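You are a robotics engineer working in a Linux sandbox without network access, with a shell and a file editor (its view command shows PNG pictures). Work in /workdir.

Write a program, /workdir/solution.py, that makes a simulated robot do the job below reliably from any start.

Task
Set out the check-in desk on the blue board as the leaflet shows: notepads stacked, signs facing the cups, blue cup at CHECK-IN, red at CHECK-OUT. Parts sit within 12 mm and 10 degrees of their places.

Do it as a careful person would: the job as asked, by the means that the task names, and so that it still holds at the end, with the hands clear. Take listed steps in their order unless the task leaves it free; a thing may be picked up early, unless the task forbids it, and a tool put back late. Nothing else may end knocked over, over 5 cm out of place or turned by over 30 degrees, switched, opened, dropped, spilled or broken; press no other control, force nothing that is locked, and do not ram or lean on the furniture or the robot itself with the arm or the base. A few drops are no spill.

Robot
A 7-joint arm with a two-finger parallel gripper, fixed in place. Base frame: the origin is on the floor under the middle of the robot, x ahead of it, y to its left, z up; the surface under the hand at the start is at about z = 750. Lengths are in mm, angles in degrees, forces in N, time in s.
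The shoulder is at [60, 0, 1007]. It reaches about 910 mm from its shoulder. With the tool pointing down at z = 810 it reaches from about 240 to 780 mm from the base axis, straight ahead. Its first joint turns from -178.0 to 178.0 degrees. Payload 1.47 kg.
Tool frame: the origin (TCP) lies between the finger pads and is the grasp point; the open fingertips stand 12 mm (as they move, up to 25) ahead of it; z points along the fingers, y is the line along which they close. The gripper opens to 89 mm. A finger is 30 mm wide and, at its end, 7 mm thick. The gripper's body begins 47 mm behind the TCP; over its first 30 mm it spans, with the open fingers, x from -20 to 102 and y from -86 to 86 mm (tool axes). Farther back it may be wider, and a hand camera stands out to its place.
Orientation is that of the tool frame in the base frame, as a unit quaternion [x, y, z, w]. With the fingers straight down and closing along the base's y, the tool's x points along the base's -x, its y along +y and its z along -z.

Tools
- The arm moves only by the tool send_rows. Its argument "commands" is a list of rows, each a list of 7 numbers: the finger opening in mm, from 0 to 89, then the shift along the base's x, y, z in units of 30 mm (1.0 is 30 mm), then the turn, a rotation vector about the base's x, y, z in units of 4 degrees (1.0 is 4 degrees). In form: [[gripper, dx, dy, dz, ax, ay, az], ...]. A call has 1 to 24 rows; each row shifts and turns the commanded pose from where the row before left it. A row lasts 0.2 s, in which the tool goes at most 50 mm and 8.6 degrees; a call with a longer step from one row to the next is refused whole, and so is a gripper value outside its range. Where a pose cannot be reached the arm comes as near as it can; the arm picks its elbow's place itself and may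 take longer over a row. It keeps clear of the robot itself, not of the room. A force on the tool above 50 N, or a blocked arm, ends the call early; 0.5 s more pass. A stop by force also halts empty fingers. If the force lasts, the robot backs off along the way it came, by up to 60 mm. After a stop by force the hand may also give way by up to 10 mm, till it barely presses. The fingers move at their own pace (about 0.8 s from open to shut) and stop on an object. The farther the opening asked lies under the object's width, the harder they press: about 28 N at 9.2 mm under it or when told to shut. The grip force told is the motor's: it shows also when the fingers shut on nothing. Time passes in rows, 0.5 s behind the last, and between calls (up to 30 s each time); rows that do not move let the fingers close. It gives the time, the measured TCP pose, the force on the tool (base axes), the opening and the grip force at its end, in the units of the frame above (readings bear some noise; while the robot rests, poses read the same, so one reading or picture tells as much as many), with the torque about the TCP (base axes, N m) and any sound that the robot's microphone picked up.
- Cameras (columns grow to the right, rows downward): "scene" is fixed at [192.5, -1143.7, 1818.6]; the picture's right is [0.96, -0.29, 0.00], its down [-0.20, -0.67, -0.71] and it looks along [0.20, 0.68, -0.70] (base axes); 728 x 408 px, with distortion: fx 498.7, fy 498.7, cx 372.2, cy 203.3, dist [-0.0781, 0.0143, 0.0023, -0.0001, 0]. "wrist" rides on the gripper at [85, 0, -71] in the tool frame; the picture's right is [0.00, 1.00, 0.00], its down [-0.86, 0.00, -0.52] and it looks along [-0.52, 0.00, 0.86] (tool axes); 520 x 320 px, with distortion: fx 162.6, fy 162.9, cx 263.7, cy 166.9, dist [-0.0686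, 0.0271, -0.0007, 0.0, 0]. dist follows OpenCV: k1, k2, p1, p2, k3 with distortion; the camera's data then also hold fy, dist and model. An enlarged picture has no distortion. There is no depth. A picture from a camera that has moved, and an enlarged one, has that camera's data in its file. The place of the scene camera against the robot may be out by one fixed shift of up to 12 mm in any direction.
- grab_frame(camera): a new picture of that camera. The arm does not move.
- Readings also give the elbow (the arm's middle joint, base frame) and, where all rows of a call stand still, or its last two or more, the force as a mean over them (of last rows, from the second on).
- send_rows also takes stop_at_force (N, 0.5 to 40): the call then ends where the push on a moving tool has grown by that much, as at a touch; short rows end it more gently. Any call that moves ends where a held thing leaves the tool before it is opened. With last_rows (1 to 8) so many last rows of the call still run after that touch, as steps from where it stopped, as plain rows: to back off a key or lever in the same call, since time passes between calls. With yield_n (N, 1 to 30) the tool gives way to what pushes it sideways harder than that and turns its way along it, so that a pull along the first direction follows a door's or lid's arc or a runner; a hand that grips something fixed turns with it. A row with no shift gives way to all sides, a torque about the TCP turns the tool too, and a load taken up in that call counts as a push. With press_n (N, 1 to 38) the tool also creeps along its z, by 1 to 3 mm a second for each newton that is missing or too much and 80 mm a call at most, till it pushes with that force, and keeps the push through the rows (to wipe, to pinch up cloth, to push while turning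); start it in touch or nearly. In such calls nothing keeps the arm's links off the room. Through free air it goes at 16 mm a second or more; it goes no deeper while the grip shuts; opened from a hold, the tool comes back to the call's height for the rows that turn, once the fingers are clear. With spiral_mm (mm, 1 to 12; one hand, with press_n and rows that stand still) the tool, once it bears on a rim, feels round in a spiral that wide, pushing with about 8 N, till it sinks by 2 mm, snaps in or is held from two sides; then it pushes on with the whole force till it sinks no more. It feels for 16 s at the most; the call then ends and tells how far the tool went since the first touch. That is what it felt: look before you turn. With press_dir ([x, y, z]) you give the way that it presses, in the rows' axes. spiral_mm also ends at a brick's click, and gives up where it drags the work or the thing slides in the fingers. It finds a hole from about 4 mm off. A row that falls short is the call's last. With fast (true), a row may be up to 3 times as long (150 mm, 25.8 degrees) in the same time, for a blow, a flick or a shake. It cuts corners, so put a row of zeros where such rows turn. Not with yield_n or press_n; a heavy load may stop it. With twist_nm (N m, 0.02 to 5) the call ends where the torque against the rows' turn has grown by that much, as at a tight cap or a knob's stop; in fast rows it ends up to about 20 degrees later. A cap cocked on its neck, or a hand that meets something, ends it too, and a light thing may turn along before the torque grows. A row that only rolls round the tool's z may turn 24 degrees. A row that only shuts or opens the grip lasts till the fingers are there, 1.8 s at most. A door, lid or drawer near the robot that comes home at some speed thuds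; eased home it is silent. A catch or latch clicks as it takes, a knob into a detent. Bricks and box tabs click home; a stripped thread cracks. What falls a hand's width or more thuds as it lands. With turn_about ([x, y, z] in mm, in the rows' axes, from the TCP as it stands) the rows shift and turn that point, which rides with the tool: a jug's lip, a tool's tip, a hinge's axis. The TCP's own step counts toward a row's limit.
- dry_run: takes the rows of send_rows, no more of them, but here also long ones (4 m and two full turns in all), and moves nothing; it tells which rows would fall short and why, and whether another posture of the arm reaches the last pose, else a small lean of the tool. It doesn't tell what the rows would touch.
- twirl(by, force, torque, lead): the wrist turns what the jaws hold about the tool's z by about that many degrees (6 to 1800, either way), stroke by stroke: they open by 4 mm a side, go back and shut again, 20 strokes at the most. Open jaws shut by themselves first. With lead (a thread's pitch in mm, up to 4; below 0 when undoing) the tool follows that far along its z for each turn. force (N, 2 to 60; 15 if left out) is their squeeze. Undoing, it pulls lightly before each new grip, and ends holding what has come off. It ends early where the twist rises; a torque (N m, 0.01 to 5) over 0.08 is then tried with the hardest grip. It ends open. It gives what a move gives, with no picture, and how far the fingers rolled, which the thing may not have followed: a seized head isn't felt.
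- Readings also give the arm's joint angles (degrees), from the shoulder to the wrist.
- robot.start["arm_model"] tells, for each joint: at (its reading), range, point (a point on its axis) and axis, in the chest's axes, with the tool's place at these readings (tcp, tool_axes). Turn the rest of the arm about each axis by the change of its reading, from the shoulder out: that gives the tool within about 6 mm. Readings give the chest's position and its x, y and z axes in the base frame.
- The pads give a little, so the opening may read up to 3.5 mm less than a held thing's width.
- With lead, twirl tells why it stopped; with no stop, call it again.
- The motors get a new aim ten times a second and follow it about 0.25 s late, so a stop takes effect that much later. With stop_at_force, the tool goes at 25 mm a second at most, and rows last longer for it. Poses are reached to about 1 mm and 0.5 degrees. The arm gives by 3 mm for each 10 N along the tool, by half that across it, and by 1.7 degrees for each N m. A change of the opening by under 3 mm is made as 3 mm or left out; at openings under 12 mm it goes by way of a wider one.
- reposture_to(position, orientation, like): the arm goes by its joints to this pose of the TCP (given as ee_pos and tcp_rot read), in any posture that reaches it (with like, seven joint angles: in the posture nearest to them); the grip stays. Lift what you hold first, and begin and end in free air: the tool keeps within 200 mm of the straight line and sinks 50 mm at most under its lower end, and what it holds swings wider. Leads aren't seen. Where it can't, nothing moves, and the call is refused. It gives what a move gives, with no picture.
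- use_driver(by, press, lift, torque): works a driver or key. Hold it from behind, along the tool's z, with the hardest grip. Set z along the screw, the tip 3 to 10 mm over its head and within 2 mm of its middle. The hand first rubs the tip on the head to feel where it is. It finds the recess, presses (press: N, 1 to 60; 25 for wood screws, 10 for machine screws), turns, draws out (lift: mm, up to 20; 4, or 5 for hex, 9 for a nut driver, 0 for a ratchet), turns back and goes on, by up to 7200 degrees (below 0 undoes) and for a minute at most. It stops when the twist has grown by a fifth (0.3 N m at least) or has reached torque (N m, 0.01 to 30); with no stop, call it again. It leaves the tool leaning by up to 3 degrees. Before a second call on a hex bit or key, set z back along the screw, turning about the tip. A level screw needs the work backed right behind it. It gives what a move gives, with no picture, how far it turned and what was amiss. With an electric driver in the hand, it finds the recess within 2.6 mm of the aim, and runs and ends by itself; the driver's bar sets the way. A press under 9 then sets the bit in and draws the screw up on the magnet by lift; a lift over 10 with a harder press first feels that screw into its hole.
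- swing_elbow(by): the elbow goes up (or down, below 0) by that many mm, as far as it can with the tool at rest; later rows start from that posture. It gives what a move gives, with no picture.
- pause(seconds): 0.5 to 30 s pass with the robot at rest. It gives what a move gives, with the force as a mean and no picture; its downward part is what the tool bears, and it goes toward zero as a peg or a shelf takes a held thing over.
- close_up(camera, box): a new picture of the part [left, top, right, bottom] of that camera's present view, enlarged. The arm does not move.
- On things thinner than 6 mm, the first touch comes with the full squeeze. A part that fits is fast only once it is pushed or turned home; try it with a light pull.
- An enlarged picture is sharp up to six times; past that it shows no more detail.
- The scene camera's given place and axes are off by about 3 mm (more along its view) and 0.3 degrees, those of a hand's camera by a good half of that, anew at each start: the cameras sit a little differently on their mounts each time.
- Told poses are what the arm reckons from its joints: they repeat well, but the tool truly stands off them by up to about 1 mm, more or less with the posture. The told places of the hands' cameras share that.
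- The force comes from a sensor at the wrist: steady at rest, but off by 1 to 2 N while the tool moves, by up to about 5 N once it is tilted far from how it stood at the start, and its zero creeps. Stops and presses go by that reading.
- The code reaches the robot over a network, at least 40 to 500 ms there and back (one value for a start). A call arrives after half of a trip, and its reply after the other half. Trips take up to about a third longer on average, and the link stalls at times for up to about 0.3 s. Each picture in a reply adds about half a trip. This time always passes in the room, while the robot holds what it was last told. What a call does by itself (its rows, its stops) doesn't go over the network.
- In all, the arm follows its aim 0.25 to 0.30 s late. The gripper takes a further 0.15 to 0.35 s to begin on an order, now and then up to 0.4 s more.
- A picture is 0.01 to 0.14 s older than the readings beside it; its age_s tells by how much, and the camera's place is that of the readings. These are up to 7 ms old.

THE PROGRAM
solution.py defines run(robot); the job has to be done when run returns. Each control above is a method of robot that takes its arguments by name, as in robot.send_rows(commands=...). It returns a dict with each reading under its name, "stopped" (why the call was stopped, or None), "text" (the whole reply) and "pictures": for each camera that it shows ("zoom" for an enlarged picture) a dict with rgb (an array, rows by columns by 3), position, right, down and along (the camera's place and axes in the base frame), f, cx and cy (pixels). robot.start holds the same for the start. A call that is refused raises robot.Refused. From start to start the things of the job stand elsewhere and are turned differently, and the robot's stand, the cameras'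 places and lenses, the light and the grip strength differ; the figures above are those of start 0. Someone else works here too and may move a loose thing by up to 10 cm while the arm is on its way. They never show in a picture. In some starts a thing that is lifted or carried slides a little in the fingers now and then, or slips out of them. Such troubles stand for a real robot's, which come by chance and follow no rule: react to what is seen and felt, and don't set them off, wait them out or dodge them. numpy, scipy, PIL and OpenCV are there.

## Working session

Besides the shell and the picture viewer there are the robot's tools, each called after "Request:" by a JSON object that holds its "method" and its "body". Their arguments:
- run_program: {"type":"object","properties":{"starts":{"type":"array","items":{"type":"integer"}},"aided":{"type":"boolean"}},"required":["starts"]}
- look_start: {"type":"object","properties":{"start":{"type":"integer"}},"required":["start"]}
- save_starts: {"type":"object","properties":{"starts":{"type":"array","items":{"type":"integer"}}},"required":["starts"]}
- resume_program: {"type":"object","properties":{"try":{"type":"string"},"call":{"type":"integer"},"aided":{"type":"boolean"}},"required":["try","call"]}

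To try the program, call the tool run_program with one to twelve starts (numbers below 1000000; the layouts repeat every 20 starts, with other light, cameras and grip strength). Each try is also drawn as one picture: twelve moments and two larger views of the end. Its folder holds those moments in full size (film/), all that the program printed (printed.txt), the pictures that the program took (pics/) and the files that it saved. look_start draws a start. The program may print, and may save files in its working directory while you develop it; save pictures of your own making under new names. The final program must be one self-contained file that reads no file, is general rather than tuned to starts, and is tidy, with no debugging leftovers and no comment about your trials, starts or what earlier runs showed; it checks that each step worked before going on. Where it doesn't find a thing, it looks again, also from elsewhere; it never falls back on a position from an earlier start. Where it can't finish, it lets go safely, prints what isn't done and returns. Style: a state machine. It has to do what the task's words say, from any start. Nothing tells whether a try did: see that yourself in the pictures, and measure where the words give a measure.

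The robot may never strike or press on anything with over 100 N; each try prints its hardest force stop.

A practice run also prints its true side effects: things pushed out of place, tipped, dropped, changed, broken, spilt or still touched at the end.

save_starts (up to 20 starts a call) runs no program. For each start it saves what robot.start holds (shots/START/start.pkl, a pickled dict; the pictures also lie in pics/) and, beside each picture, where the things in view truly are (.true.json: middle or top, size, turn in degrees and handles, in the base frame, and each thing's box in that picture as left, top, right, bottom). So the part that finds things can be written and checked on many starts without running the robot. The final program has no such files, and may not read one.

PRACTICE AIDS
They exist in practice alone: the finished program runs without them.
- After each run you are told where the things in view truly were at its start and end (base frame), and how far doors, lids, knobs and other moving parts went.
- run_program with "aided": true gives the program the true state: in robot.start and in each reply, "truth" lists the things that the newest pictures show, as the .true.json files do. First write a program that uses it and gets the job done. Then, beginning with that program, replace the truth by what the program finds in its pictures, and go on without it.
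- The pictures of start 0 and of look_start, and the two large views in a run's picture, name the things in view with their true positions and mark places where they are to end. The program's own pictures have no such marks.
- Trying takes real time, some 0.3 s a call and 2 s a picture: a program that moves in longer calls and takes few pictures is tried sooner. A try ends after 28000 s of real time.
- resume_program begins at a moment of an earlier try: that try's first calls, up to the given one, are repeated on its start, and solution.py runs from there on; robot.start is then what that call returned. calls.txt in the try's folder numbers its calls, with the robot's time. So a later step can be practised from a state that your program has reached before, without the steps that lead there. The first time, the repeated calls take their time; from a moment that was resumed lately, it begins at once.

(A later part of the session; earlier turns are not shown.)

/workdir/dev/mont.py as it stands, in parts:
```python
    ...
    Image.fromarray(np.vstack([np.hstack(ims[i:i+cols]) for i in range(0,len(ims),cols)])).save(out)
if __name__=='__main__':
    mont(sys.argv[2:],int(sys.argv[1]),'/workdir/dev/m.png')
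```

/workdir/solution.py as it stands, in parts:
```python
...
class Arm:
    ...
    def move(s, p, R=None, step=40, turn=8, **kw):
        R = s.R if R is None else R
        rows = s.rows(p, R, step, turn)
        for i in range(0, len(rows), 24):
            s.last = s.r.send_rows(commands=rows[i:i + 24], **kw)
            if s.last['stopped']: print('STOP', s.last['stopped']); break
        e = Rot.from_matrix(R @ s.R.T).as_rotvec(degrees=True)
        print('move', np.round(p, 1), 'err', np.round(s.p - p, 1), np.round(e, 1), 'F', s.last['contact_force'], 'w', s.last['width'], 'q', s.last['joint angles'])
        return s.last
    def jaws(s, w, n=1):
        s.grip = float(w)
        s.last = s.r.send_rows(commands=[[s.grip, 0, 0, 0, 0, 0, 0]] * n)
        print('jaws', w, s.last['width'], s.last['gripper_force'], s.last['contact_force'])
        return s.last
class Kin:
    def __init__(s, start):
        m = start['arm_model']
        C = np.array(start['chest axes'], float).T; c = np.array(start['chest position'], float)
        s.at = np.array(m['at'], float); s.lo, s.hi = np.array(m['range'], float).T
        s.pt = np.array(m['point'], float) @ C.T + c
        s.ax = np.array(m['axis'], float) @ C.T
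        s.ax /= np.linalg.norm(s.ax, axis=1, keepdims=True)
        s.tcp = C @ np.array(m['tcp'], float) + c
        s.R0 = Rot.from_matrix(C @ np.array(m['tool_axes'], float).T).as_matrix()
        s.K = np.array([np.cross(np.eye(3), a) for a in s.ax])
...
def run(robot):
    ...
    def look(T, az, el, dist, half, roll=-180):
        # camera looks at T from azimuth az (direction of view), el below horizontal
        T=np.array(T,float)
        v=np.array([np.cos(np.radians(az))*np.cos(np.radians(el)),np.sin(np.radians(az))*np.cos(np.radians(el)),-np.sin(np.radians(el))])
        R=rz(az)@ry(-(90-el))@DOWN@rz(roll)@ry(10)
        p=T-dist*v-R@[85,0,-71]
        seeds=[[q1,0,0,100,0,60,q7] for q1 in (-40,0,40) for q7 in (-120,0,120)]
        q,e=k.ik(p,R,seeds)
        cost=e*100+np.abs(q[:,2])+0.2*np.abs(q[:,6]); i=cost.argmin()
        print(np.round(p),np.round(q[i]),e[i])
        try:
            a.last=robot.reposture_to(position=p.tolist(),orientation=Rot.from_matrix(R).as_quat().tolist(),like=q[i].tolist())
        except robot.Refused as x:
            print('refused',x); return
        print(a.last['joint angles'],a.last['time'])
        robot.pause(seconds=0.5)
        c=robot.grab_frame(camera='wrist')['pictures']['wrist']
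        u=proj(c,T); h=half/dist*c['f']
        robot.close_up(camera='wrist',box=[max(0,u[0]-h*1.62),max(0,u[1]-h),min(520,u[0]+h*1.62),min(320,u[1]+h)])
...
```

View /workdir/dev/m.png

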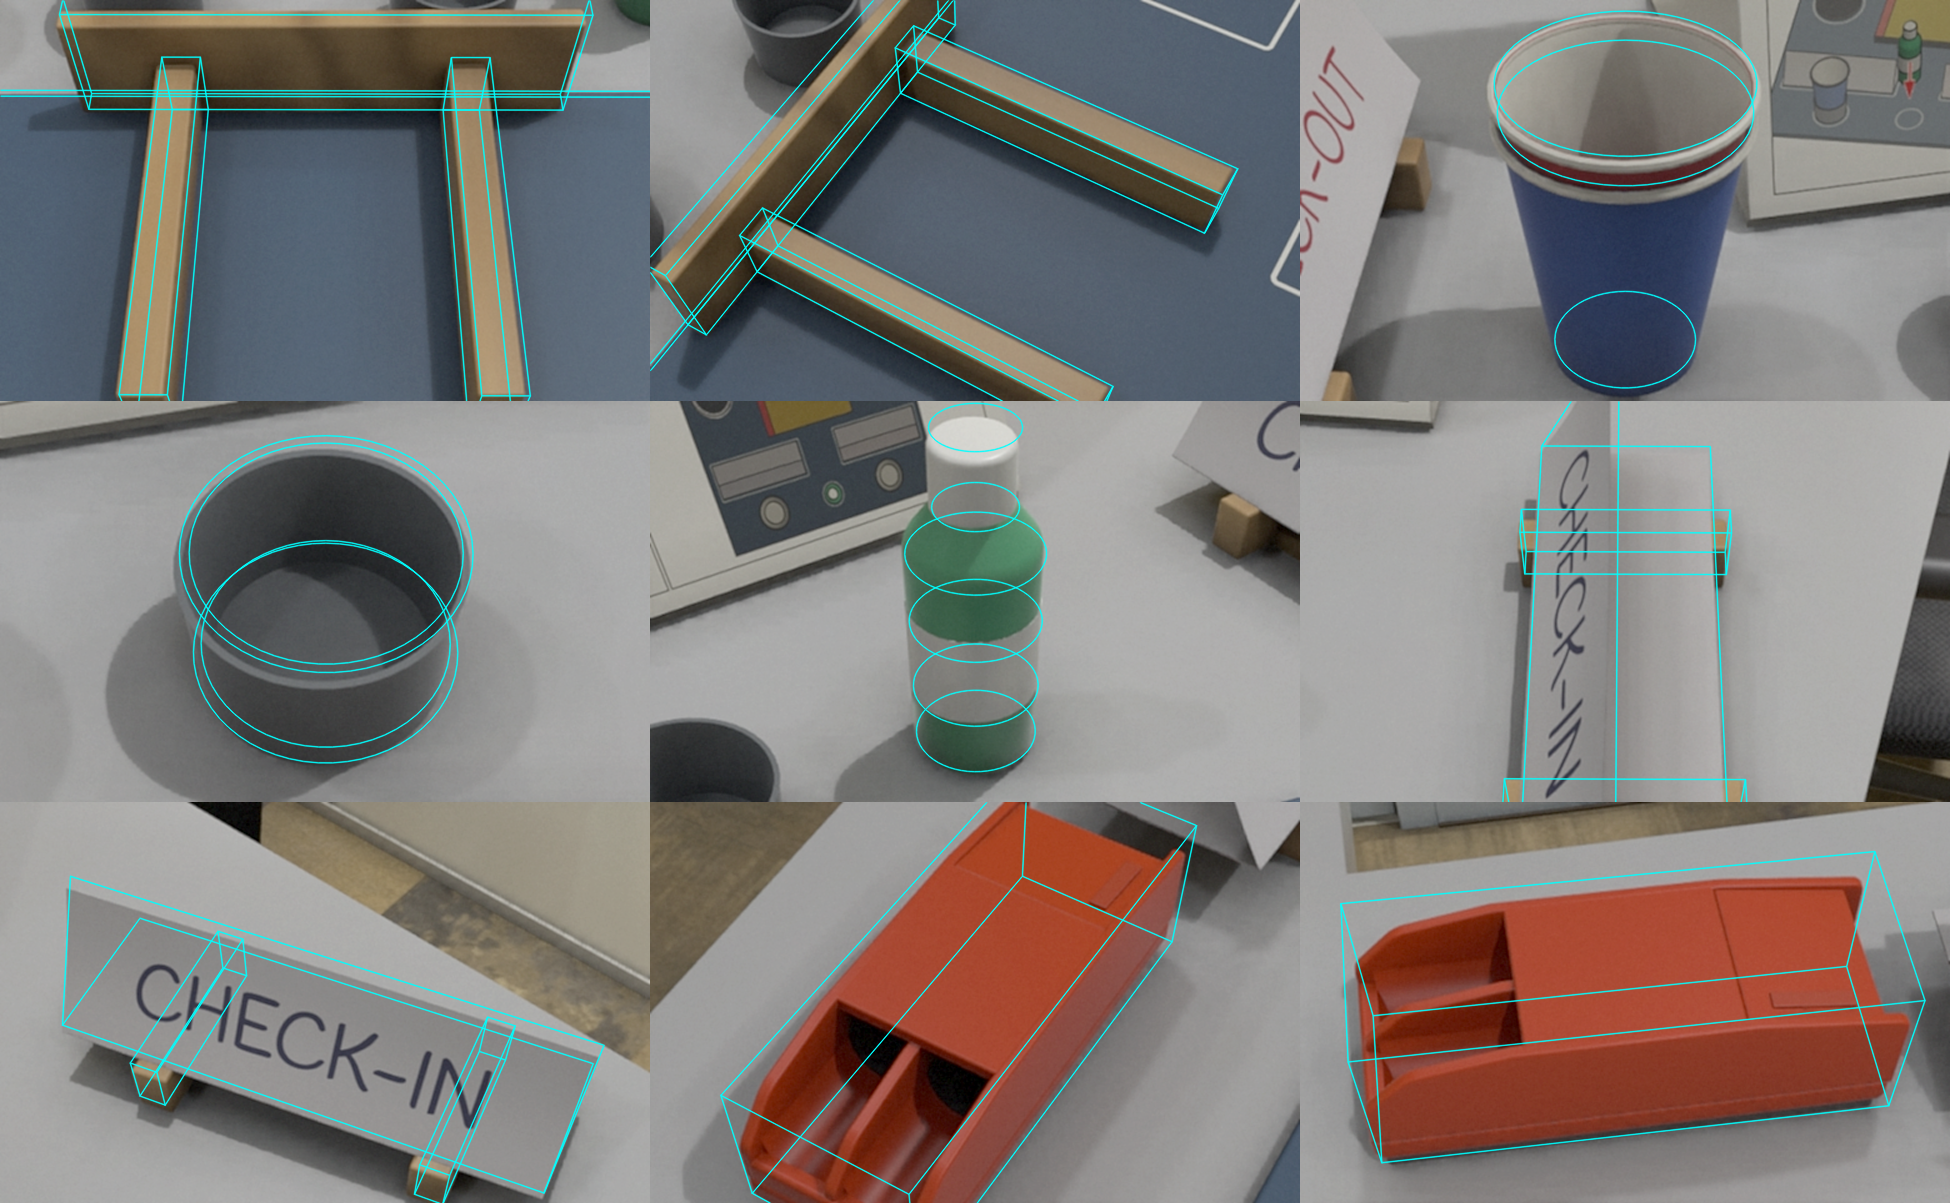

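```bash
cd /workdir; mkdir -p src; cat > src/a_core.py <<'EOF'
"""Sets out the check-in desk on the blue board, in the order of the leaflet."""
import itertools
from dataclasses import dataclass

import cv2
import numpy as np
from scipy.optimize import least_squares
from scipy.spatial.transform import Rotation

# --------------------------------------------------------------------------
# Frames (4 x 4 matrices; mm and degrees)
# --------------------------------------------------------------------------


def shift(x=0.0, y=0.0, z=0.0):
    T = np.eye(4)
    T[:3, 3] = x, y, z
    return T


def turn(axis, angle):
    T = np.eye(4)
    T[:3, :3] = Rotation.from_euler(axis, angle, degrees=True).as_matrix()
    return T


def flat(x, y, z, yaw):
    return shift(x, y, z) @ turn("z", yaw)


def apply(T, points):
    return np.asarray(points, float) @ T[:3, :3].T + T[:3, 3]


def inverse(T):
    return np.linalg.inv(T)


def wrap(angle):
    return (angle + 180.0) % 360.0 - 180.0


def yaw_of(T):
    return np.degrees(np.arctan2(T[1, 0], T[0, 0]))


def difference(A, B):
    """The shift and the rotation vector that lead from frame A to frame B."""
    return B[:3, 3] - A[:3, 3], Rotation.from_matrix(B[:3, :3] @ A[:3, :3].T).as_rotvec(degrees=True)


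def blend(A, B, t):
    move, spin = difference(A, B)
    T = shift(*(A[:3, 3] + t * move))
    T[:3, :3] = Rotation.from_rotvec(t * spin, degrees=True).as_matrix() @ A[:3, :3]
    return T


def line(A, B, step=20.0, swing=5.0):
    """Frames from A (left out) to B, no farther apart than the given step and swing."""
    move, spin = difference(A, B)
    n = max(1, int(np.ceil(max(np.linalg.norm(move) / step, np.linalg.norm(spin) / swing))))
    return [blend(A, B, (i + 1) / n) for i in range(n)]


def leaning(heading, lean, roll=0.0):
    """The tool pointing down, its tip swung towards `heading` by `lean`, the camera on that side."""
    return turn("z", heading) @ turn("y", -lean) @ turn("x", 180) @ turn("z", roll)


# --------------------------------------------------------------------------
# Shapes of the parts, and their places as the leaflet shows them
# --------------------------------------------------------------------------

TABLE = 750.0
BOARD_THICKNESS = 3.0
RAIL_HEIGHT = 25.0
RACK_BACK = 187.0
PAD_DEPTH, PAD_WIDTH, PAD_THICKNESS = 177.0, 210.0, 5.6
PAD_REST, SIGN_REST = 40.0, 20.0
SIGN_DEPTH, SIGN_WIDTH, SIGN_FACE, SIGN_LEAN = 67.0, 206.0, 55.5, 34.0
HOLDER_FLOOR, NESTING = 3.0, 8.0


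def box(x0, x1, y0, y1, z0, z1):
    return "box", np.array([x0 + x1, y0 + y1, z0 + z1]) / 2, np.array([x1 - x0, y1 - y0, z1 - z0]) / 2


def drum(radius, z0, z1):
    return "drum", np.array([0, 0, z0 + z1]) / 2, np.array([radius, radius, (z1 - z0) / 2])


# A part's frame lies in the middle of its foot, with x pointing away from the robot once it is placed.
SOLIDS = {
    "pot": [drum(46, 0, 100)],
    "eraser": [box(-70, 70, -26, 26, 0, 38)],
    "notepad": [box(-89, 89, -105, 105, 0, 6)],
    "sign": [box(-34, 34, -103, 103, 0, 2), box(-34, -14, -103, 103, 0, 28), box(-18, 0, -103, 103, 0, 47)],
    "holder": [drum(30, 0, 31)],
    "cup": [drum(29, 0, 40), drum(34, 40, 80)],
    "gel": [drum(21, 0, 80), drum(13, 80, 104)],
    "notepad rest": [box(-60, 60, -68, 68, -PAD_REST, 0)],
    "sign rest": [box(-40, 40, -68, 68, -SIGN_REST, 0)],
    "rack": [box(24, RACK_BACK, 52, 68, 0, RAIL_HEIGHT), box(24, RACK_BACK, -68, -52, 0, RAIL_HEIGHT),
             box(RACK_BACK, RACK_BACK + 10, -105, 105, 0, 43)],
    "floor": [box(-2000, 2000, -2000, 2000, -500, 0)],
    "column": [drum(66, -300, 60)],
    "screen": [box(0, 200, -270, 270, -50, 300)],
}
ROUND = ("pot", "holder", "cup", "gel")
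PAD_PLACE = RACK_BACK - PAD_DEPTH / 2

# Name, kind and place in the board's frame, in the order of the leaflet's steps.
LEAFLET = [
    ("pen pot", "pot", (113.5, 200, 0)),
    ("eraser", "eraser", (113.5, -200, 0)),
    ("lower notepad", "notepad", (PAD_PLACE, 0, RAIL_HEIGHT)),
    ("upper notepad", "notepad", (PAD_PLACE, 0, RAIL_HEIGHT + PAD_THICKNESS)),
    ("CHECK-IN sign", "sign", (-52, 150, 0)),
    ("CHECK-OUT sign", "sign", (-52, -150, 0)),
    ("CHECK-IN holder", "holder", (-142.5, 150, 0)),
    ("CHECK-OUT holder", "holder", (-142.5, -150, 0)),
    ("red cup", "cup", (-142.5, -150, HOLDER_FLOOR)),
    ("blue cup", "cup", (-142.5, 150, HOLDER_FLOOR)),
    ("hand gel", "gel", (-142.5, 0, 0)),
]


def distance(obstacles, points):
    """Distance from each point to the nearest of the obstacles, given as (kind, frame)."""
    nearest = np.full(points.shape[:-1], np.inf)
    for kind, T in obstacles:
        local = (points - T[:3, 3]) @ T[:3, :3]
        for shape, middle, half in SOLIDS[kind]:
            d = np.abs(local - middle)
            if shape == "drum":
                d = np.stack([np.hypot(d[..., 0], d[..., 1]), d[..., 2]], -1) - half[1:]
            else:
                d = d - half
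            nearest = np.minimum(nearest, np.linalg.norm(np.maximum(d, 0), axis=-1) + np.minimum(d.max(-1), 0))
    return nearest


def hull_points(kind):
    """Points on the outside of a part, as rows of x, y, z and a radius of zero."""
    points = []
    for shape, middle, half in SOLIDS[kind]:
        if shape == "drum":
            angles = np.radians(np.arange(0, 360, 30))
            unit = [(np.cos(a), np.sin(a), z) for a in angles for z in (-1, 0, 1)] + [(0, 0, -1)]
        else:
            unit = list(itertools.product(*(np.linspace(-1, 1, 2 + int(h / 13)) for h in half)))
        points.append(middle + half * np.array(unit))
    return np.pad(np.vstack(points), ((0, 0), (0, 1)))


# --------------------------------------------------------------------------
# Model of the hand and the arm
# --------------------------------------------------------------------------

CAMERA_IN_TOOL = np.array([85.0, 0.0, -71.0])


def fingertip(opening):
    """How far the fingertips stand ahead of the TCP."""
    return float(np.interp(opening, [0, 25, 50, 70, 89], [24, 24, 22, 18.5, 12]))


def hand_points(opening):
    """Spheres (x, y, z, radius in the tool frame) that outline the hand."""
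    tip, half = fingertip(opening), opening / 2
    knuckle_y = np.interp(opening, [4, 25, 50, 89], [54, 63, 73, 86])
    knuckle_z = np.interp(opening, [4, 25, 50, 89], [-39, -42, -52, -70])
    side = [(x, half + y, tip - z, 0) for x in (-15, 0, 15) for y in (0, 7) for z in (0, 20, 40)]
    side += [(x, half + 14, tip - z, 0) for x in (-8, 8) for z in (9, 28)]
    side += [(0, half + 12, tip - 47, 10), (0, half + 26, tip - 60, 9),
             (0, knuckle_y - 5, knuckle_z - 5, 7), (0, knuckle_y - 9, knuckle_z - 18, 8)]
    side += [(x * hx, y, z, 8) for z, hx in ((-55, 16), (-80, 20), (-110, 25), (-145, 29))
             for x in (-1, 0, 1) for y in (15, 42)]
    side += [(-55, 17, z, 0) for z in (-82, -120)]
    side = np.array(side, float)
    rest = [(91, 0, -84, 23), (60, 0, -110, 10), (0, 0, -180, 48), (0, 0, -220, 46), (0, 0, -260, 50)]
    return np.vstack([side, side * [1, -1, 1, 1], rest])


def clearance(obstacles, frames, spheres):
    """The least gap between the obstacles and the spheres, for each of the frames that carry them."""
    frames = np.reshape(frames, (-1, 4, 4))
    points = spheres[:, :3] @ frames[:, :3, :3].transpose(0, 2, 1) + frames[:, None, :3, 3]
    return (distance(obstacles, points) - spheres[:, 3]).min(1)


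class Kinematics:
    """Forward and inverse kinematics for many postures at once."""

    def __init__(self, start):
        model = start["arm_model"]
        chest = shift(*start["chest position"])
        chest[:3, :3] = np.array(start["chest axes"], float).T
        self.zero = np.array(model["at"], float)
        self.low, self.high = np.array(model["range"], float).T
        self.points = apply(chest, model["point"])
        axes = np.array(model["axis"], float) @ chest[:3, :3].T
        self.axes = axes / np.linalg.norm(axes, axis=1, keepdims=True)
        self.tool = shift(*apply(chest, model["tcp"]))
        self.tool[:3, :3] = Rotation.from_matrix(chest[:3, :3] @ np.array(model["tool_axes"], float).T).as_matrix()
        self.shoulder = self.points[1]

    def forward(self, q):
        """Tool frames, and a point and the axis of each joint."""
        R, t = np.tile(np.eye(3), (len(q), 1, 1)), np.zeros((len(q), 3))
        points, axes = [], []
        for i in range(7):
            points.append(R @ self.points[i] + t)
            axes.append(R @ self.axes[i])
            R = R @ Rotation.from_rotvec(np.outer(q[:, i] - self.zero[i], self.axes[i]), degrees=True).as_matrix()
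            t = points[-1] - R @ self.points[i]
        T = np.tile(np.eye(4), (len(q), 1, 1))
        T[:, :3, :3], T[:, :3, 3] = R, t
        return T @ self.tool, np.stack(points, 1), np.stack(axes, 1)

    def solve(self, goal, q, rounds=40):
        """Postures near q that reach the goal, with the elbow kept up; and by how much they miss it."""
        q = np.array(q, float)
        for i in range(rounds + 1):
            T, points, axes = self.forward(q)
            spin = Rotation.from_matrix(goal[:3, :3] @ T[:, :3, :3].transpose(0, 2, 1)).as_rotvec()
            error = np.hstack([goal[:3, 3] - T[:, :3, 3], 200 * spin])
            if i == rounds:
                return q, np.linalg.norm(error, axis=1)
            J = np.concatenate([np.cross(axes, T[:, None, :3, 3] - points), 200 * axes], 2).transpose(0, 2, 1)
            J_inv = J.transpose(0, 2, 1) @ np.linalg.inv(J @ J.transpose(0, 2, 1) + 50 * np.eye(6))
            wish = 0.3 * (np.clip(self.low + 20 - q, 0, None) - np.clip(q - self.high + 20, 0, None))
            wish[:, 2] -= 0.15 * q[:, 2]
            wish = wish[..., None] * (i < rounds - 2)
            step = (np.degrees(J_inv @ error[..., None]) + wish - J_inv @ J @ wish)[..., 0]
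            step *= 20 / np.maximum(np.abs(step).max(1, keepdims=True), 20)
            q = np.clip(q + step, self.low + 2, self.high - 2)

    def bearing(self, point):
        return np.degrees(np.arctan2(point[1] - self.shoulder[1], point[0] - self.shoulder[0]))

    def postures(self, goal):
        """The distinct elbow-up postures that reach the goal."""
        heading = self.bearing(apply(goal, [0, 0, -247]))
        seeds = [(heading, 10, 0, 110, q5, q6, q7)
                 for q5, q6 in ((0, 60), (0, -40), (80, 60), (-80, 60), (80, -50), (-80, -50)) for q7 in (-100, 0, 100)]
        q, miss = self.solve(goal, seeds)
        found = []
        for posture in q[(miss < 1) & (np.abs(q[:, 2]) < 60)]:
            if all(np.abs(posture - other).max() > 25 for other in found):
                found.append(posture)
        return np.reshape(found, (-1, 7))

    def follow(self, frames, q):
        """Postures along a path (step, posture, joint) from each first posture, and the strain of each."""
        track, strain = [], np.zeros(len(q))
        for T in frames:
            reached, miss = self.solve(T, q, 5)
            margin = np.minimum(reached - self.low, self.high - reached)
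            strain = np.maximum(strain, 10 * miss + np.clip(np.abs(reached - q).max(1) - 12, 0, None)
                                + np.clip([25, 20, 25, 8, 25, 15, 30] - margin, 0, None).sum(1)
                                + 0.5 * np.clip(45 - reached[:, 3], 0, None))
            q = reached
            track.append(q)
        return np.array(track), strain

    def forearm_clearance(self, obstacles, q):
        _, points, axes = self.forward(q)
        spheres = [points[:, 4] - axes[:, 4] * back for back in (0, 70, 140, 210)]
        return (distance(obstacles, np.stack(spheres, 1)) - [60, 48, 48, 52]).min(1)


# --------------------------------------------------------------------------
# Moving the arm
# --------------------------------------------------------------------------


class Trouble(Exception):
    """A step did not go as planned."""


class Arm:
    def __init__(self, robot):
        self.robot = robot
        self.model = Kinematics(robot.start)
        self.reading = robot.start
        self.opening = float(robot.start["width"])

    @property
    def pose(self):
        T = shift(*self.reading["ee_pos"])
        T[:3, :3] = Rotation.from_quat(self.reading["tcp_rot"]).as_matrix()
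        return T

    @property
    def joints(self):
        return np.array(self.reading["joint angles"], float)

    @property
    def width(self):
        return self.reading["width"]

    @property
    def force(self):
        return np.array(self.reading["contact_force"], float)

    def rows(self, frames):
        rows, last = [], self.pose
        for goal in frames:
            for T in line(last, goal, 45, 8):
                move, spin = difference(last, T)
                rows.append([self.opening, *(move / 30).tolist(), *(spin / 4).tolist()])
                last = T
        return rows

    def follow(self, frames, **guard):
        """Runs through the frames, one a row. Tells why it was stopped, or None."""
        rows = self.rows(frames) + [[self.opening] + [0.0] * 6]
        for i in range(0, len(rows), 24):
            self.reading = self.robot.send_rows(commands=rows[i:i + 24], **guard)
            if self.reading["stopped"]:
                DBG("stopped:", self.reading["stopped"], self.reading["ee_pos"], self.force)
                return self.reading["stopped"]
        DBG("  at", np.round(frames[-1][:3, 3], 1), "err", *np.round(difference(frames[-1], self.pose), 1), "F", self.force, "w", self.width, "q", self.joints.round().astype(int))
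        return None

    def move(self, goal, step=25.0, swing=5.0, **guard):
        return self.follow(line(self.pose, goal, step, swing), **guard)

    def misses(self, goal, by=4.0):
        move, spin = difference(self.pose, goal)
        return np.linalg.norm(move) > by or np.linalg.norm(spin) > by / 2

    def grip(self, opening):
        self.opening = float(opening)
        self.reading = self.robot.send_rows(commands=[[self.opening] + [0.0] * 6] * 3)
        DBG("  grip", opening, "->", self.width, self.reading["gripper_force"], "F", self.force, self.reading["wrist_torque"], self.reading["ee_pos"])
        return self.width

    def rest(self, seconds=0.5):
        self.reading = self.robot.pause(seconds=seconds)

    def reposture(self, goal, q):
        self.reading = self.robot.reposture_to(
            position=goal[:3, 3].tolist(), orientation=Rotation.from_matrix(goal[:3, :3]).as_quat().tolist(),
            like=np.round(q, 1).tolist())
        DBG("  repo", np.round(goal[:3, 3], 1), "err", *np.round(difference(goal, self.pose), 1), "want", np.round(q).astype(int), "q", self.joints.round().astype(int), self.reading["stopped"])
        return self.reading["stopped"]
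EOF
cat > src/b_plan.py <<'EOF'


# --------------------------------------------------------------------------
# Grasps and paths
# --------------------------------------------------------------------------

PAD_ENTRY, PAD_CARRY, PAD_RELEASE = 25.0, 11.0, 34.0
PAD_GAP = 28.0


@dataclass
class Grasp:
    hold: np.ndarray      # the tool in the part's frame
    way_out: np.ndarray   # from the hold to the hovering place, in the part's frame
    opening: float        # while the fingers go round the part
    squeeze: float        # the opening asked while it is held
    width: tuple          # the range that the opening reads while it is held
    cost: float = 0.0


def wall_grasps(radius, height, depth, taper, opening, width):
    """Pinches of a round wall, one finger inside, the tips `depth` below the rim."""
    grasps = []
    for heading, side, lean in itertools.product(range(0, 360, 15), (1, -1), (0, 12, 24, 34)):
        hold = (turn("z", heading) @ shift(0, side * radius, height) @ turn("x", -side * taper)
                @ shift(0, 0, -depth) @ leaning(0, lean) @ shift(0, 0, -fingertip(0))
                @ shift(-15 * np.tan(np.radians(lean)) * 0, 0, 0))
        grasps.append(Grasp(hold, np.array([0, 0, depth + 45.0]), opening, 0.0, width, abs(lean - 12) / 8))
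    return grasps


def outer_grasps(headings, leans, tip_height, size, opening, squeeze, way_out, along=(0,)):
    """Grips across a part from above, the middle of the fingertips at the given height."""
    return [Grasp(turn("z", heading) @ shift(x, 0, tip_height) @ leaning(0, lean) @ shift(0, 0, -fingertip(size)),
                  np.array([0, 0, way_out], float), opening, squeeze, (size - 8, size + 5), abs(lean) / 8 + abs(x) / 10)
            for heading, lean, x in itertools.product(headings, leans, along)]


def sign_grasps():
    """Pinches of the sign's face from its top edge; the card is never squeezed edge to edge."""
    face = shift(-SIGN_DEPTH / 2) @ turn("y", SIGN_LEAN)
    grasps = []
    for along, slant in itertools.product(range(-80, 81, 20), (0, 15, 30, 45, 55, 65)):
        for side in (1, -1):
            tip = face @ shift(0, along, SIGN_FACE - 20) @ leaning(90 * side, slant)
            grasps.append(Grasp(tip @ shift(0, 0, -fingertip(0)), face[:3, 2] * 65, 20.0, 0.0, (-1, 4),
                                abs(along) / 15 + slant / 15))
    return grasps


def pad_tool(pitch, roll, opening=0.0, play=0.0):
    """The tool, pitched down, relative to a notepad's near lower edge that lies over the lower finger."""
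    return turn("y", pitch) @ shift(0, 0, opening / 2 - play) @ leaning(0, 90, roll)


def grasps_for(kind, nested=False):
    every_way = range(0, 360, 15)
    if kind == "pot":
        return wall_grasps(44.0, 100, 28, 3.5, 26.0, (-1, 9))
    if kind == "holder":
        return outer_grasps(every_way, (0, 12, 24, 34), 13, 60, 76.0, 50.0, 60)
    if kind == "cup" and nested:
        return outer_grasps(every_way, (0,), 74, 68, 82.0, 62.0, 45)
    if kind == "cup":
        return outer_grasps(every_way, (0, 12, 24), 58, 68, 84.0, 62.0, 60)
    if kind == "gel":
        return outer_grasps(every_way, (0, 12, 24, 34), 52, 42, 62.0, 30.0, 85)
    if kind == "eraser":
        return outer_grasps((0, 180), (0, 12, 24), 12, 52, 72.0, 40.0, 70, along=(-10, 0, 10))
    return sign_grasps()


@dataclass
class Plan:
    grasp: Grasp
    source: np.ndarray    # the part's frame when it was planned
    spin: float           # a round part is set down turned by this angle
    posture: np.ndarray   # at the hovering place


class Planner:
    def __init__(self, model):
        self.model = model
        self.column = [("column", shift(*model.shoulder))]

    def arc(self, A, B, height):
        """The tool's way from A to B round the robot's column; a part in the hand stays upright."""
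        ends = [T[:3, 3] - self.model.shoulder for T in (A, B)]
        radius = [np.hypot(*end[:2]) for end in ends]
        bearing = [self.model.bearing(T[:3, 3]) for T in (A, B)]
        swung = bearing[1] - bearing[0]
        unswung = turn("z", -swung) @ B
        span = np.hypot(np.radians(swung) * max(radius), radius[1] - radius[0])
        n = int(max(span / 25, np.linalg.norm(difference(A, B)[1]) / 4.5, 3))
        frames = []
        for t in np.linspace(0, 1, n + 1):
            t = 0.6 * t + 0.4 * t * t * (3 - 2 * t)
            T = turn("z", t * swung) @ blend(A, unswung, t)
            angle, r = np.radians(bearing[0] + t * swung), radius[0] + t * (radius[1] - radius[0])
            T[:3, 3] = *(self.model.shoulder[:2] + r * np.array([np.cos(angle), np.sin(angle)])), height
            frames.append(T)
        return frames

    def carry(self, A, B, spheres, obstacles, gap=18.0):
        """The lowest way from A to over B that keeps the spheres clear of the obstacles, or None."""
        frames = np.array(self.arc(A, B, max(A[2, 3], B[2, 3])))
        for rise in range(0, 260, 10):
            raised = shift(0, 0, rise) @ frames
            if clearance(obstacles, raised, spheres).min() > gap:
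                return line(A, raised[0], 15)[:-1] + list(raised)
        return None

    def best_posture(self, frames, obstacles):
        """The first posture from which the arm follows the frames most easily, and its cost."""
        q = self.model.postures(frames[0])
        if not len(q):
            return None, np.inf
        track, strain = self.model.follow(frames, q)
        gaps = self.model.forearm_clearance(obstacles + self.column, track.reshape(-1, 7)).reshape(track.shape[:2]).min(0)
        cost = strain + np.clip(25 - gaps, 0, None) + np.abs(track[..., [4, 6]]).max(0).sum(1) / 100
        return q[cost.argmin()], cost.min()

    def choose(self, kind, source, target, grasps, at_source, at_target):
        """The grasp and posture that suit both ends of the way best."""
        swung = self.model.bearing(target[:3, 3]) - self.model.bearing(source[:3, 3])
        spins = [swung + yaw_of(source) - yaw_of(target) + extra for extra in (0, -30, 30, -60, 60)] if kind in ROUND else [0]
        hand = hand_points(grasps[0].opening)
        holds = np.array([g.hold for g in grasps])
        hovers = np.array([shift(*g.way_out) @ g.hold for g in grasps])

        def crowding(T, obstacles):
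            obstacles = [o for o in obstacles if o[0] != "floor"]
            gap = np.minimum(clearance(obstacles, T @ holds, hand), clearance(obstacles, T @ hovers, hand))
            gap = np.minimum(gap, 4 * clearance([("floor", shift(0, 0, TABLE + BOARD_THICKNESS))], T @ holds, hand) + 6)
            return np.clip(20 - gap, 0, None) ** 2 / 20 + 100 * (gap < 2)

        def awkwardness(T):
            tools = T @ holds
            wrists = tools[:, :3, 3] - 247 * tools[:, :3, 2] - self.model.shoulder
            camera_side = (tools[:, :2, 0] * wrists[:, :2]).sum(1) / np.linalg.norm(wrists[:, :2], axis=1)
            reach = np.linalg.norm(wrists, axis=1)
            return (np.clip(reach - 640, 0, None) / 10 + 100 * (reach > 725) + np.clip(260 - reach, 0, None) / 10
                    + 1 - camera_side + 10 * (camera_side < -0.7))

        first = np.array([g.cost for g in grasps]) + crowding(source, at_source) + awkwardness(source)
        options = []
        for spin in spins:
            goal = target @ turn("z", spin)
            cost = first + crowding(goal, at_target) + awkwardness(goal) + abs(spin - spins[0]) / 60
            options += [(c, i, spin) for i, c in enumerate(cost) if c < 100]
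        best, best_cost = None, 100.0
        for cost, i, spin in sorted(options)[:40]:
            if cost + 2 > best_cost:
                break
            g = grasps[i]
            hover, pick, place = source @ hovers[i], source @ g.hold, target @ turn("z", spin) @ g.hold
            load = np.vstack([hand, np.pad(apply(inverse(g.hold), hull_points(kind)[:, :3]), ((0, 0), (0, 1)))])
            way = self.carry(pick, place, load, at_source)
            if way is None:
                continue
            frames = [hover] + line(hover, pick) + way + line(way[-1], place)
            posture, strain = self.best_posture(frames, at_source)
            if cost + strain < best_cost:
                best, best_cost = Plan(g, source, spin, posture), cost + strain
        DBG("  plan cost", round(best_cost, 1), best and (np.round((source @ best.grasp.hold)[:3, 2], 2), np.round(best.grasp.hold[:3, 3]), round(best.spin), best.posture.round()))
        return best

    def swing_is_free(self, q0, q1, spheres, obstacles):
        n = int(np.abs(q1 - q0).max() / 3) + 2
        q = np.linspace(q0, q1, n)
        gaps = np.minimum(clearance(obstacles + self.column, self.model.forward(q)[0], spheres),
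                          self.model.forearm_clearance(obstacles + self.column, q))
        steps = np.arange(n)
        needed = np.minimum(45, np.minimum(gaps[0] - 3 + 1.5 * steps, gaps[-1] - 3 + 1.5 * steps[::-1]))
        return bool((gaps > needed).all())
EOF
cat > dev/exp1.py <<'EOF'

def DBG(*a): print(*a)
NAMES={'mesh pen pot':'pot','whiteboard eraser':'eraser','yellow notepad':'notepad','hand gel':'gel','check-in sign':'sign','check-out sign':'sign','cup holder':'holder','blue paper cup':'cup','red paper cup':'cup'}
def tframe(t):
    k=NAMES[t['name']];c=t['centre']
    return flat(c[0],c[1],t['foot_top_z'][0],{'notepad':t['yaw']+90,'sign':t['yaw']+90,'eraser':t['yaw']}.get(k,0))
class X:
    def __init__(s,robot):
        s.robot=robot;s.arm=Arm(robot);s.pl=Planner(s.arm.model);s.th={};s.fixed=[]
    def truth(s):
        return s.robot.grab_frame(camera='scene')['truth']+s.robot.grab_frame(camera='wrist')['truth']
    def show(s,kind):
        seen=set()
        for t in s.truth():
            if (NAMES.get(t['name'])==kind or (kind in t['name'] and 'now' in t)) and str(t['centre']) not in seen:
                seen.add(str(t['centre']));print('   TRUE',t['name'],t['centre'],t.get('yaw'),t.get('tilt'),t.get('foot_top_z'),t.get('now'))
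    def obs(s,skip=(),far=None):
        foot=max(s.board[0,3]+320,far or 0)
        return s.fixed+[('screen',shift(foot,s.board[1,3],TABLE)@turn('y',27))]+[(k,T) for n,(k,T) in s.th.items() if n not in skip]
    def travel(s,goal,q):
        a=s.arm;obs=s.obs() if s.th else [];hand=hand_points(a.opening)
        for up0,up1 in sorted(itertools.product((0,50,100,160,220),repeat=2),key=sum):
            A=shift(0,0,up0)@a.pose;B=shift(0,0,up1)@goal
            (q0,),(m0,)=a.model.solve(A,[a.joints],12) if up0 else ([a.joints],[0])
            (q1,),(m1,)=a.model.solve(B,[q],12)
            if m0<2 and m1<2 and s.pl.swing_is_free(q0,q1,hand,obs): break
        else: raise Trouble('no way')
        print('  travel',up0,up1)
        if up0: a.move(A,40)
        q0=a.joints;n=int(np.abs(q1-q0).max()/60)+1
        for i in range(1,n):
            qi=q0+(q1-q0)*i/n;a.reposture(a.model.forward(qi[None])[0][0],qi)
        a.reposture(B,q1)
        a.move(goal,30)
    def zoom(s,P,half=130):
        c=s.robot.start['pictures']['scene'];d=np.asarray(P)-c['position'];z=d@c['along']
        u=c['f']*(d@c['right'])/z+c['cx'];v=c['f']*(d@c['down'])/z+c['cy'];h=half*c['f']/z
        s.robot.close_up(camera='scene',box=[max(0,u-1.78*h),max(0,v-h),min(728,u+1.78*h),min(408,v+h)])
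    def setup(s):
        goal=shift(400,-60,1080)@leaning(0,15);q,_=s.pl.best_posture([goal],[]);s.travel(goal,q)
        T=s.truth()+s.robot.start['truth'];L={}
        for t in T:
            if t['name'] in NAMES or t['name']=='desk board': L[(t['name'],t['centre'][1])]=t
        g=lambda n:[L[k] for k in sorted(L,reverse=True) if k[0]==n]
        b=g('desk board')[0];s.board=flat(b['centre'][0],b['centre'][1],753,b['yaw']+90)
        src=g('mesh pen pot')+g('whiteboard eraser')+g('yellow notepad')+g('check-in sign')+g('check-out sign')+g('cup holder')+g('red paper cup')+g('blue paper cup')+g('hand gel')
        assert len(src)==11,[t['name'] for t in src]
        s.fixed=[('floor',shift(0,0,753)),('rack',s.board)]
        for (n,k,_),t in zip(LEAFLET,src):
            s.th[n]=(k,tframe(t))
            if k in('notepad','sign'): s.fixed.append((k+' rest',tframe(t)))
    def simple(s,n,k,target):
        a=s.arm;source=s.th[n][1]
        skip=[n]+(['blue cup'] if n=='red cup' else [])
        far=source[0,3]+45 if k in ROUND else None
        tskip=skip+({'red cup':['CHECK-OUT holder'],'blue cup':['CHECK-IN holder']}.get(n,[]))
        plan=s.pl.choose(k,source,target,grasps_for(k,n=='red cup'),s.obs(skip,far),s.obs(tskip))
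        g=plan.grasp;pick=source@g.hold;place=target@turn('z',plan.spin)@g.hold
        a.grip(g.opening);s.travel(source@shift(*g.way_out)@g.hold,plan.posture);s.robot.grab_frame(camera='wrist')
        a.move(pick,10,stop_at_force=6);a.grip(g.squeeze);s.zoom(pick[:3,3],100)
        a.move(shift(0,0,20)@pick,5);a.rest();print('  lifted',a.force,a.reading['wrist_torque'],a.width);s.show(k)
        load=np.vstack([hand_points(g.opening),np.pad(apply(inverse(g.hold),hull_points(k)[:,:3]),((0,0),(0,1)))])
        way=s.pl.carry(a.pose,place,load,s.obs([n],far))
        a.follow(way);s.show(k)
        a.move(shift(0,0,15)@place);a.move(shift(0,0,-1)@place,4,stop_at_force=3);s.zoom(place[:3,3],100)
        a.grip(g.opening);a.move(target@turn('z',plan.spin)@shift(*g.way_out)@g.hold,15);s.show(k)
        s.th[n]=(k,target)
    def pad(s,n,target):
        a=s.arm;source=s.th[n][1];obs=s.obs([n]);best=(1e9,)
        over=8 if n.startswith('lower') else 27
        E0=source@shift(-PAD_DEPTH/2);E1=target@shift(-PAD_DEPTH/2-over)
        for roll in (90,-90):
            hold=pad_tool(0,roll,PAD_THICKNESS)
            entry=E0@pad_tool(PAD_ENTRY,roll,PAD_GAP,4);hover=entry@shift(0,0,-60)
            lifted=E0@shift(0,0,16)@pad_tool(PAD_CARRY,roll,PAD_GAP)
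            landed=E1@shift(PAD_DEPTH)@turn('y',PAD_CARRY)@shift(-PAD_DEPTH)@hold
            down=E1@shift(0,0,-1)@pad_tool(PAD_RELEASE,roll,26)
            load=np.vstack([hand_points(6),np.pad(apply(inverse(shift(-PAD_DEPTH/2)@hold),hull_points('notepad')[:,:3]),((0,0),(0,1)))])
            way=s.pl.carry(lifted,landed,load,obs)
            frames=[hover]+line(hover,entry)+line(entry,lifted)+way+line(way[-1],landed)+line(landed,down)+line(down,shift(-35,0,12)@down)
            q,c=s.pl.best_posture(frames,obs);print('  roll',roll,c,q)
            if c<best[0]: best=(c,q,hover,entry,lifted,landed,down,load)
        c,q,hover,entry,lifted,landed,down,load=best
        a.grip(PAD_GAP);s.travel(hover,q);s.robot.grab_frame(camera='wrist')
        a.move(entry,10,stop_at_force=6);s.zoom(entry[:3,3],90)
        a.move(lifted,3,2);s.show('notepad');a.grip(0);s.zoom(entry[:3,3],90)
        a.move(shift(0,0,25)@lifted,5);a.rest();print('  lifted',a.force,a.reading['wrist_torque'],a.width);s.show('notepad')
        way=s.pl.carry(a.pose,landed,load,obs);a.follow(way);s.show('notepad')
        a.move(shift(0,0,15)@landed);a.move(landed,4,stop_at_force=3);s.zoom(landed[:3,3]+[50,0,0],110);s.show('notepad')
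        a.grip(26);s.show('notepad');a.move(down,4,2.5);s.zoom(landed[:3,3]+[50,0,0],110);s.show('notepad')
        a.move(shift(-35,0,12)@down,5);s.show('notepad')
        s.th[n]=('notepad',target@shift(-over))
        a.grip(70)
        P=target@shift(-PAD_DEPTH/2-15-over-12,0,-3+fingertip(70))@leaning(0,0)
        q,_=s.pl.best_posture([shift(0,0,60)@P],obs);s.travel(shift(0,0,60)@P,q);a.move(P,10,stop_at_force=5)
        a.move(shift(over+12+4)@P,4,stop_at_force=4);s.zoom(landed[:3,3]+[50,0,0],110);s.show('notepad')
        a.move(shift(-10)@a.pose,5);a.move(shift(0,0,70)@a.pose);s.show('notepad')
        s.th[n]=('notepad',target)
def run(robot):
    x=X(robot);x.setup()
    for n,k,p in LEAFLET:
        print('==',n,x.arm.reading['time']);target=x.board@shift(*p);print('  target',target[:3,3])
        x.pad(n,target) if k=='notepad' else x.simple(n,k,target)
    x.arm.move(shift(0,0,100)@x.arm.pose)
EOF
cat src/a_core.py src/b_plan.py dev/exp1.py > solution.py
cat > dev/fake.py <<'EOF'
import sys,pickle,json,numpy as np,importlib.util,time
from scipy.spatial.transform import Rotation as Rot
spec=importlib.util.spec_from_file_location('sol','/workdir/solution.py');sol=importlib.util.module_from_spec(spec);sys.modules['sol']=sol;spec.loader.exec_module(sol)
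BY={0:-100,1:-50,2:-50,3:-50,5:-100,11:0,12:-200,14:0,15:-50,18:0,19:0}
def truth(s):
    T=[t for c in ('scene','wrist') for t in json.load(open(f'/workdir/shots/{s}/pics/000_{c}.true.json'))['things']]
    return T+[dict(name='desk board',centre=[445,BY.get(s,-100),773],yaw=-90)]
class Fake:
    class Refused(Exception): pass
    def __init__(s,n):
        s.start=pickle.load(open(f'/workdir/shots/{n}/start.pkl','rb'));s.start['truth']=truth(n);s.k=sol.Kinematics(s.start);s.q=np.array(s.start['joint angles']);s.w=89;s.T=s.k.forward(s.q[None])[0][0]
    def rd(s): return {'ee_pos':s.T[:3,3].round(1).tolist(),'tcp_rot':Rot.from_matrix(s.T[:3,:3]).as_quat(),'joint angles':s.q,'width':s.w,'gripper_force':0,'contact_force':[0,0,0],'wrist_torque':[0,0,0],'stopped':None,'time':0,'truth':s.start['truth']}
    def send_rows(s,commands,**k):
        for r in commands:
            s.w=r[0];T=s.T.copy();T[:3,3]+=30*np.array(r[1:4]);T[:3,:3]=Rot.from_rotvec(4*np.array(r[4:]),degrees=True).as_matrix()@T[:3,:3];s.T=T
            q,m=s.k.solve(T,[s.q],6);s.q=q[0]
            if m[0]>2: print('MISS',m)
        return s.rd()
    def reposture_to(s,position,orientation,like):
        s.T=sol.shift(*position);s.T[:3,:3]=Rot.from_quat(orientation).as_matrix();s.q=np.array(like);return s.rd()
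    def pause(s,seconds): return s.rd()
    def grab_frame(s,camera): return {'truth':s.start['truth']}
    def close_up(s,**k): return None
if __name__=='__main__':
    for n in sys.argv[1:]:
        print('#### start',n);t=time.time()
        try: sol.run(Fake(int(n)))
        except Exception as e:
            import traceback;traceback.print_exc(file=sys.stdout)
        print('#### took',time.time()-t)
EOF
cd dev; python3 fake.py 0 12 19 | grep -E "==|plan|roll|travel|MISS|####|Error|line|Trouble"
```

```text
#### start 0
  travel 0 0
== pen pot 0
  plan cost 0.3 (array([ 0.19, -0.1 , -0.98]), array([-34., -27.,  95.]), 56, array([-49.,  25.,  -1.,  96.,   6.,  48.,  -9.]))
  travel 0 0
== eraser 0
  plan cost 0.6 (array([-0., -0., -1.]), array([ 0.,  0., 34.]), 0, array([ 30.,  21.,  -1., 110.,   1.,  50.,  30.]))
  travel 0 100
== lower notepad 0
  roll 90 649.0431692257711 [108.17023855  44.23099787   1.45939027 123.89964548 118.2273899
  roll -90 652.8364189497477 [ 109.42575745   44.28018217    0.1298855   123.74511407  118.88404905
  travel 50 100
MISS [2.94183905]
MISS [22.07614906]
MISS [37.47199508]
MISS [46.08195767]
MISS [45.40161552]
MISS [36.56945324]
MISS [23.70066267]
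MISS [10.70712545]
MISS [5.13318663]
MISS [19.7246316]
MISS [26.34581187]
MISS [25.31826503]
MISS [18.71596554]
MISS [8.42479646]
MISS [3.59369735]
  travel 100 50
== upper notepad 0
  roll 90 3.6529109294748965 [-97.65684956  34.52456091   0.52245398 110.25682645  71.53832741
  roll -90 4.041774853815154 [-96.85382013  34.53676895  -0.42240626 110.2436638   71.91009001
  travel 0 100
  travel 100 0
== CHECK-IN sign 0
  plan cost 100.0 None
  File "/workdir/dev/fake.py", line 27, in <module>
  File "/workdir/solution.py", line 627, in run
    x.pad(n,target) if k=='notepad' else x.simple(n,k,target)
  File "/workdir/solution.py", line 582, in simple
    g=plan.grasp;pick=source@g.hold;place=target@turn('z',plan.spin)@g.hold
AttributeError: 'NoneType' object has no attribute 'grasp'
#### took 3.5295846462249756
#### start 12
  travel 0 0
== pen pot 0
  plan cost 0.3 (array([ 0.15, -0.16, -0.98]), array([18., 40., 95.]), 51, array([-48.,  35.,  -1.,  80.,   1.,  53., -19.]))
  travel 0 0
== eraser 0
  plan cost 0.6 (array([ 0., -0., -1.]), array([ 0.,  0., 34.]), 0, array([ 19.,  12.,  -1., 122.,   0.,  46.,   7.]))
  travel 0 100
== lower notepad 0
  roll 90 743.5282066928079 [118.12380769  36.16330947   1.80720485 155.40683068 111.08444887
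  roll -90 744.1249230584406 [ 1.20050039e+02  3.61903235e+01  1.31998594e-01  1.55269552e+02
  travel 50 160
MISS [20.06559502]
MISS [37.13666484]
MISS [50.84314553]
MISS [57.30736885]
MISS [53.198998]
MISS [39.92196716]
MISS [22.5146722]
MISS [5.41187837]
  travel 100 50
== upper notepad 0
  roll 90 2.1418003827113785 [-96.51695178  50.64008012   0.55793184  82.40254463  65.80305642
  roll -90 2.661710349059422 [-9.61268171e+01  5.06368748e+01 -1.20508949e-02  8.23932163e+01
  travel 0 100
  travel 100 0
== CHECK-IN sign 0
  plan cost 100.0 None
  File "/workdir/dev/fake.py", line 27, in <module>
  File "/workdir/solution.py", line 627, in run
    x.pad(n,target) if k=='notepad' else x.simple(n,k,target)
  File "/workdir/solution.py", line 582, in simple
    g=plan.grasp;pick=source@g.hold;place=target@turn('z',plan.spin)@g.hold
AttributeError: 'NoneType' object has no attribute 'grasp'
#### took 3.214289426803589
#### start 19
  travel 0 0
== pen pot 0
  plan cost 0.1 (array([ 0.19, -0.1 , -0.98]), array([-34., -27.,  95.]), 60, array([-43.,  17.,  -1., 107.,   5.,  44.,  -1.]))
  travel 0 0
== eraser 0
  plan cost 0.5 (array([ 0., -0., -1.]), array([ 0.,  0., 34.]), 0, array([40., 31., -1., 94.,  1., 55., 27.]))
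  travel 0 100
== lower notepad 0
  roll 90 393.74218545216087 [ 100.20307427   20.20402223   -0.47453896  133.75041142  -70.0005516
  roll -90 393.62417379509293 [ 99.60024863  20.20708271   0.15383856 133.73807361 -70.1261815
  travel 100 160
MISS [9.43370385]
MISS [30.35290975]
MISS [29.85594487]
MISS [31.20772676]
MISS [32.61718571]
MISS [34.9192927]
MISS [36.85449654]
MISS [36.26854466]
MISS [35.63755212]
MISS [34.61346319]
MISS [33.15840993]
MISS [31.24563094]
MISS [30.13534342]
MISS [29.29376074]
MISS [28.65512072]
MISS [28.1701862]
MISS [30.32491342]
MISS [31.85642563]
MISS [32.54994114]
MISS [32.51896897]
MISS [31.98656974]
MISS [31.16459885]
MISS [30.21082547]
MISS [29.2279354]
MISS [28.27704027]
MISS [27.39133713]
MISS [27.37049956]
MISS [27.32118472]
MISS [27.27794631]
MISS [27.23174675]
MISS [27.17651743]
MISS [27.10831164]
MISS [27.02470274]
MISS [26.92436034]
MISS [26.80675662]
MISS [26.78529874]
MISS [26.7698738]
MISS [26.75878499]
MISS [26.7508132]
  travel 100 0
MISS [23.20848464]
MISS [14.43410798]
== upper notepad 0
  roll 90 403.3429877170254 [-95.08661301  28.66175953   0.43165154 119.92616866  68.43309353
  roll -90 403.4794930520211 [-94.21496088  28.67111488  -0.52892521 119.89407207  68.73203763
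  travel 0 100
MISS [11.31730306]
MISS [33.08456401]
MISS [31.22199633]
MISS [33.08881789]
MISS [36.22571579]
MISS [36.10246907]
MISS [36.21597865]
MISS [35.91948669]
MISS [35.10874015]
MISS [33.69336981]
MISS [32.74568058]
MISS [32.02911191]
MISS [31.48653707]
MISS [31.07539415]
MISS [32.70171548]
MISS [33.53978014]
MISS [33.50769611]
MISS [32.85963489]
MISS [31.88433509]
MISS [30.79027853]
MISS [29.69603969]
MISS [28.65771083]
MISS [27.69892464]
MISS [26.8318165]
MISS [26.83361928]
MISS [26.7555572]
MISS [26.66471735]
MISS [26.55883234]
MISS [26.4368081]
MISS [26.29839997]
MISS [26.14399533]
MISS [25.97447284]
MISS [25.79111629]
MISS [25.76006765]
MISS [25.73807974]
MISS [25.72250776]
MISS [25.7114794]
  travel 100 0
MISS [20.75097739]
MISS [9.35908323]
== CHECK-IN sign 0
  plan cost 12.7 (array([ 0.54,  0.44, -0.72]), array([-2.,  8., 47.]), 0, array([-42.,  61.,   0.,  49.,  47.,  69., -45.]))
  travel 0 50
== CHECK-OUT sign 0
  plan cost 19.2 (array([ 0.72, -0.37, -0.59]), array([ -4., -23.,  44.]), 0, array([ 42.,  64.,  -7.,  50., -55.,  55.,  53.]))
  travel 100 160
== CHECK-IN holder 0
  plan cost 4.2 (array([ 0.2 , -0.05, -0.98]), array([-4.,  1., 33.]), -4, array([ 9., 38., -3., 87., -4., 44., 25.]))
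  travel 50 100
== CHECK-OUT holder 0
  plan cost 2.3 (array([ 0., -0., -1.]), array([-0.,  0., 33.]), -26, array([ -5.,  42.,  -0.,  76.,   0.,  61., -51.]))
  travel 50 0
== red cup 0
  plan cost 31.1 (array([ 0., -0., -1.]), array([-0.,  0., 93.]), -50, array([18., 61., -1., 35.,  1., 84.,  3.]))
  travel 0 0
MISS [6.3019909]
MISS [10.0770229]
== blue cup 0
  plan cost 5.1 (array([ 0.21, -0.  , -0.98]), array([-4.,  0., 76.]), -16, array([21., 43., -2., 72., -3., 54., 21.]))
  travel 0 0
== hand gel 0
  plan cost 7.3 (array([ 0.39,  0.11, -0.91]), array([-9., -2., 73.]), 75, array([-18.,  34.,  -0.,  87.,  20.,  41., -46.]))
  travel 0 50
#### took 13.613003492355347
```

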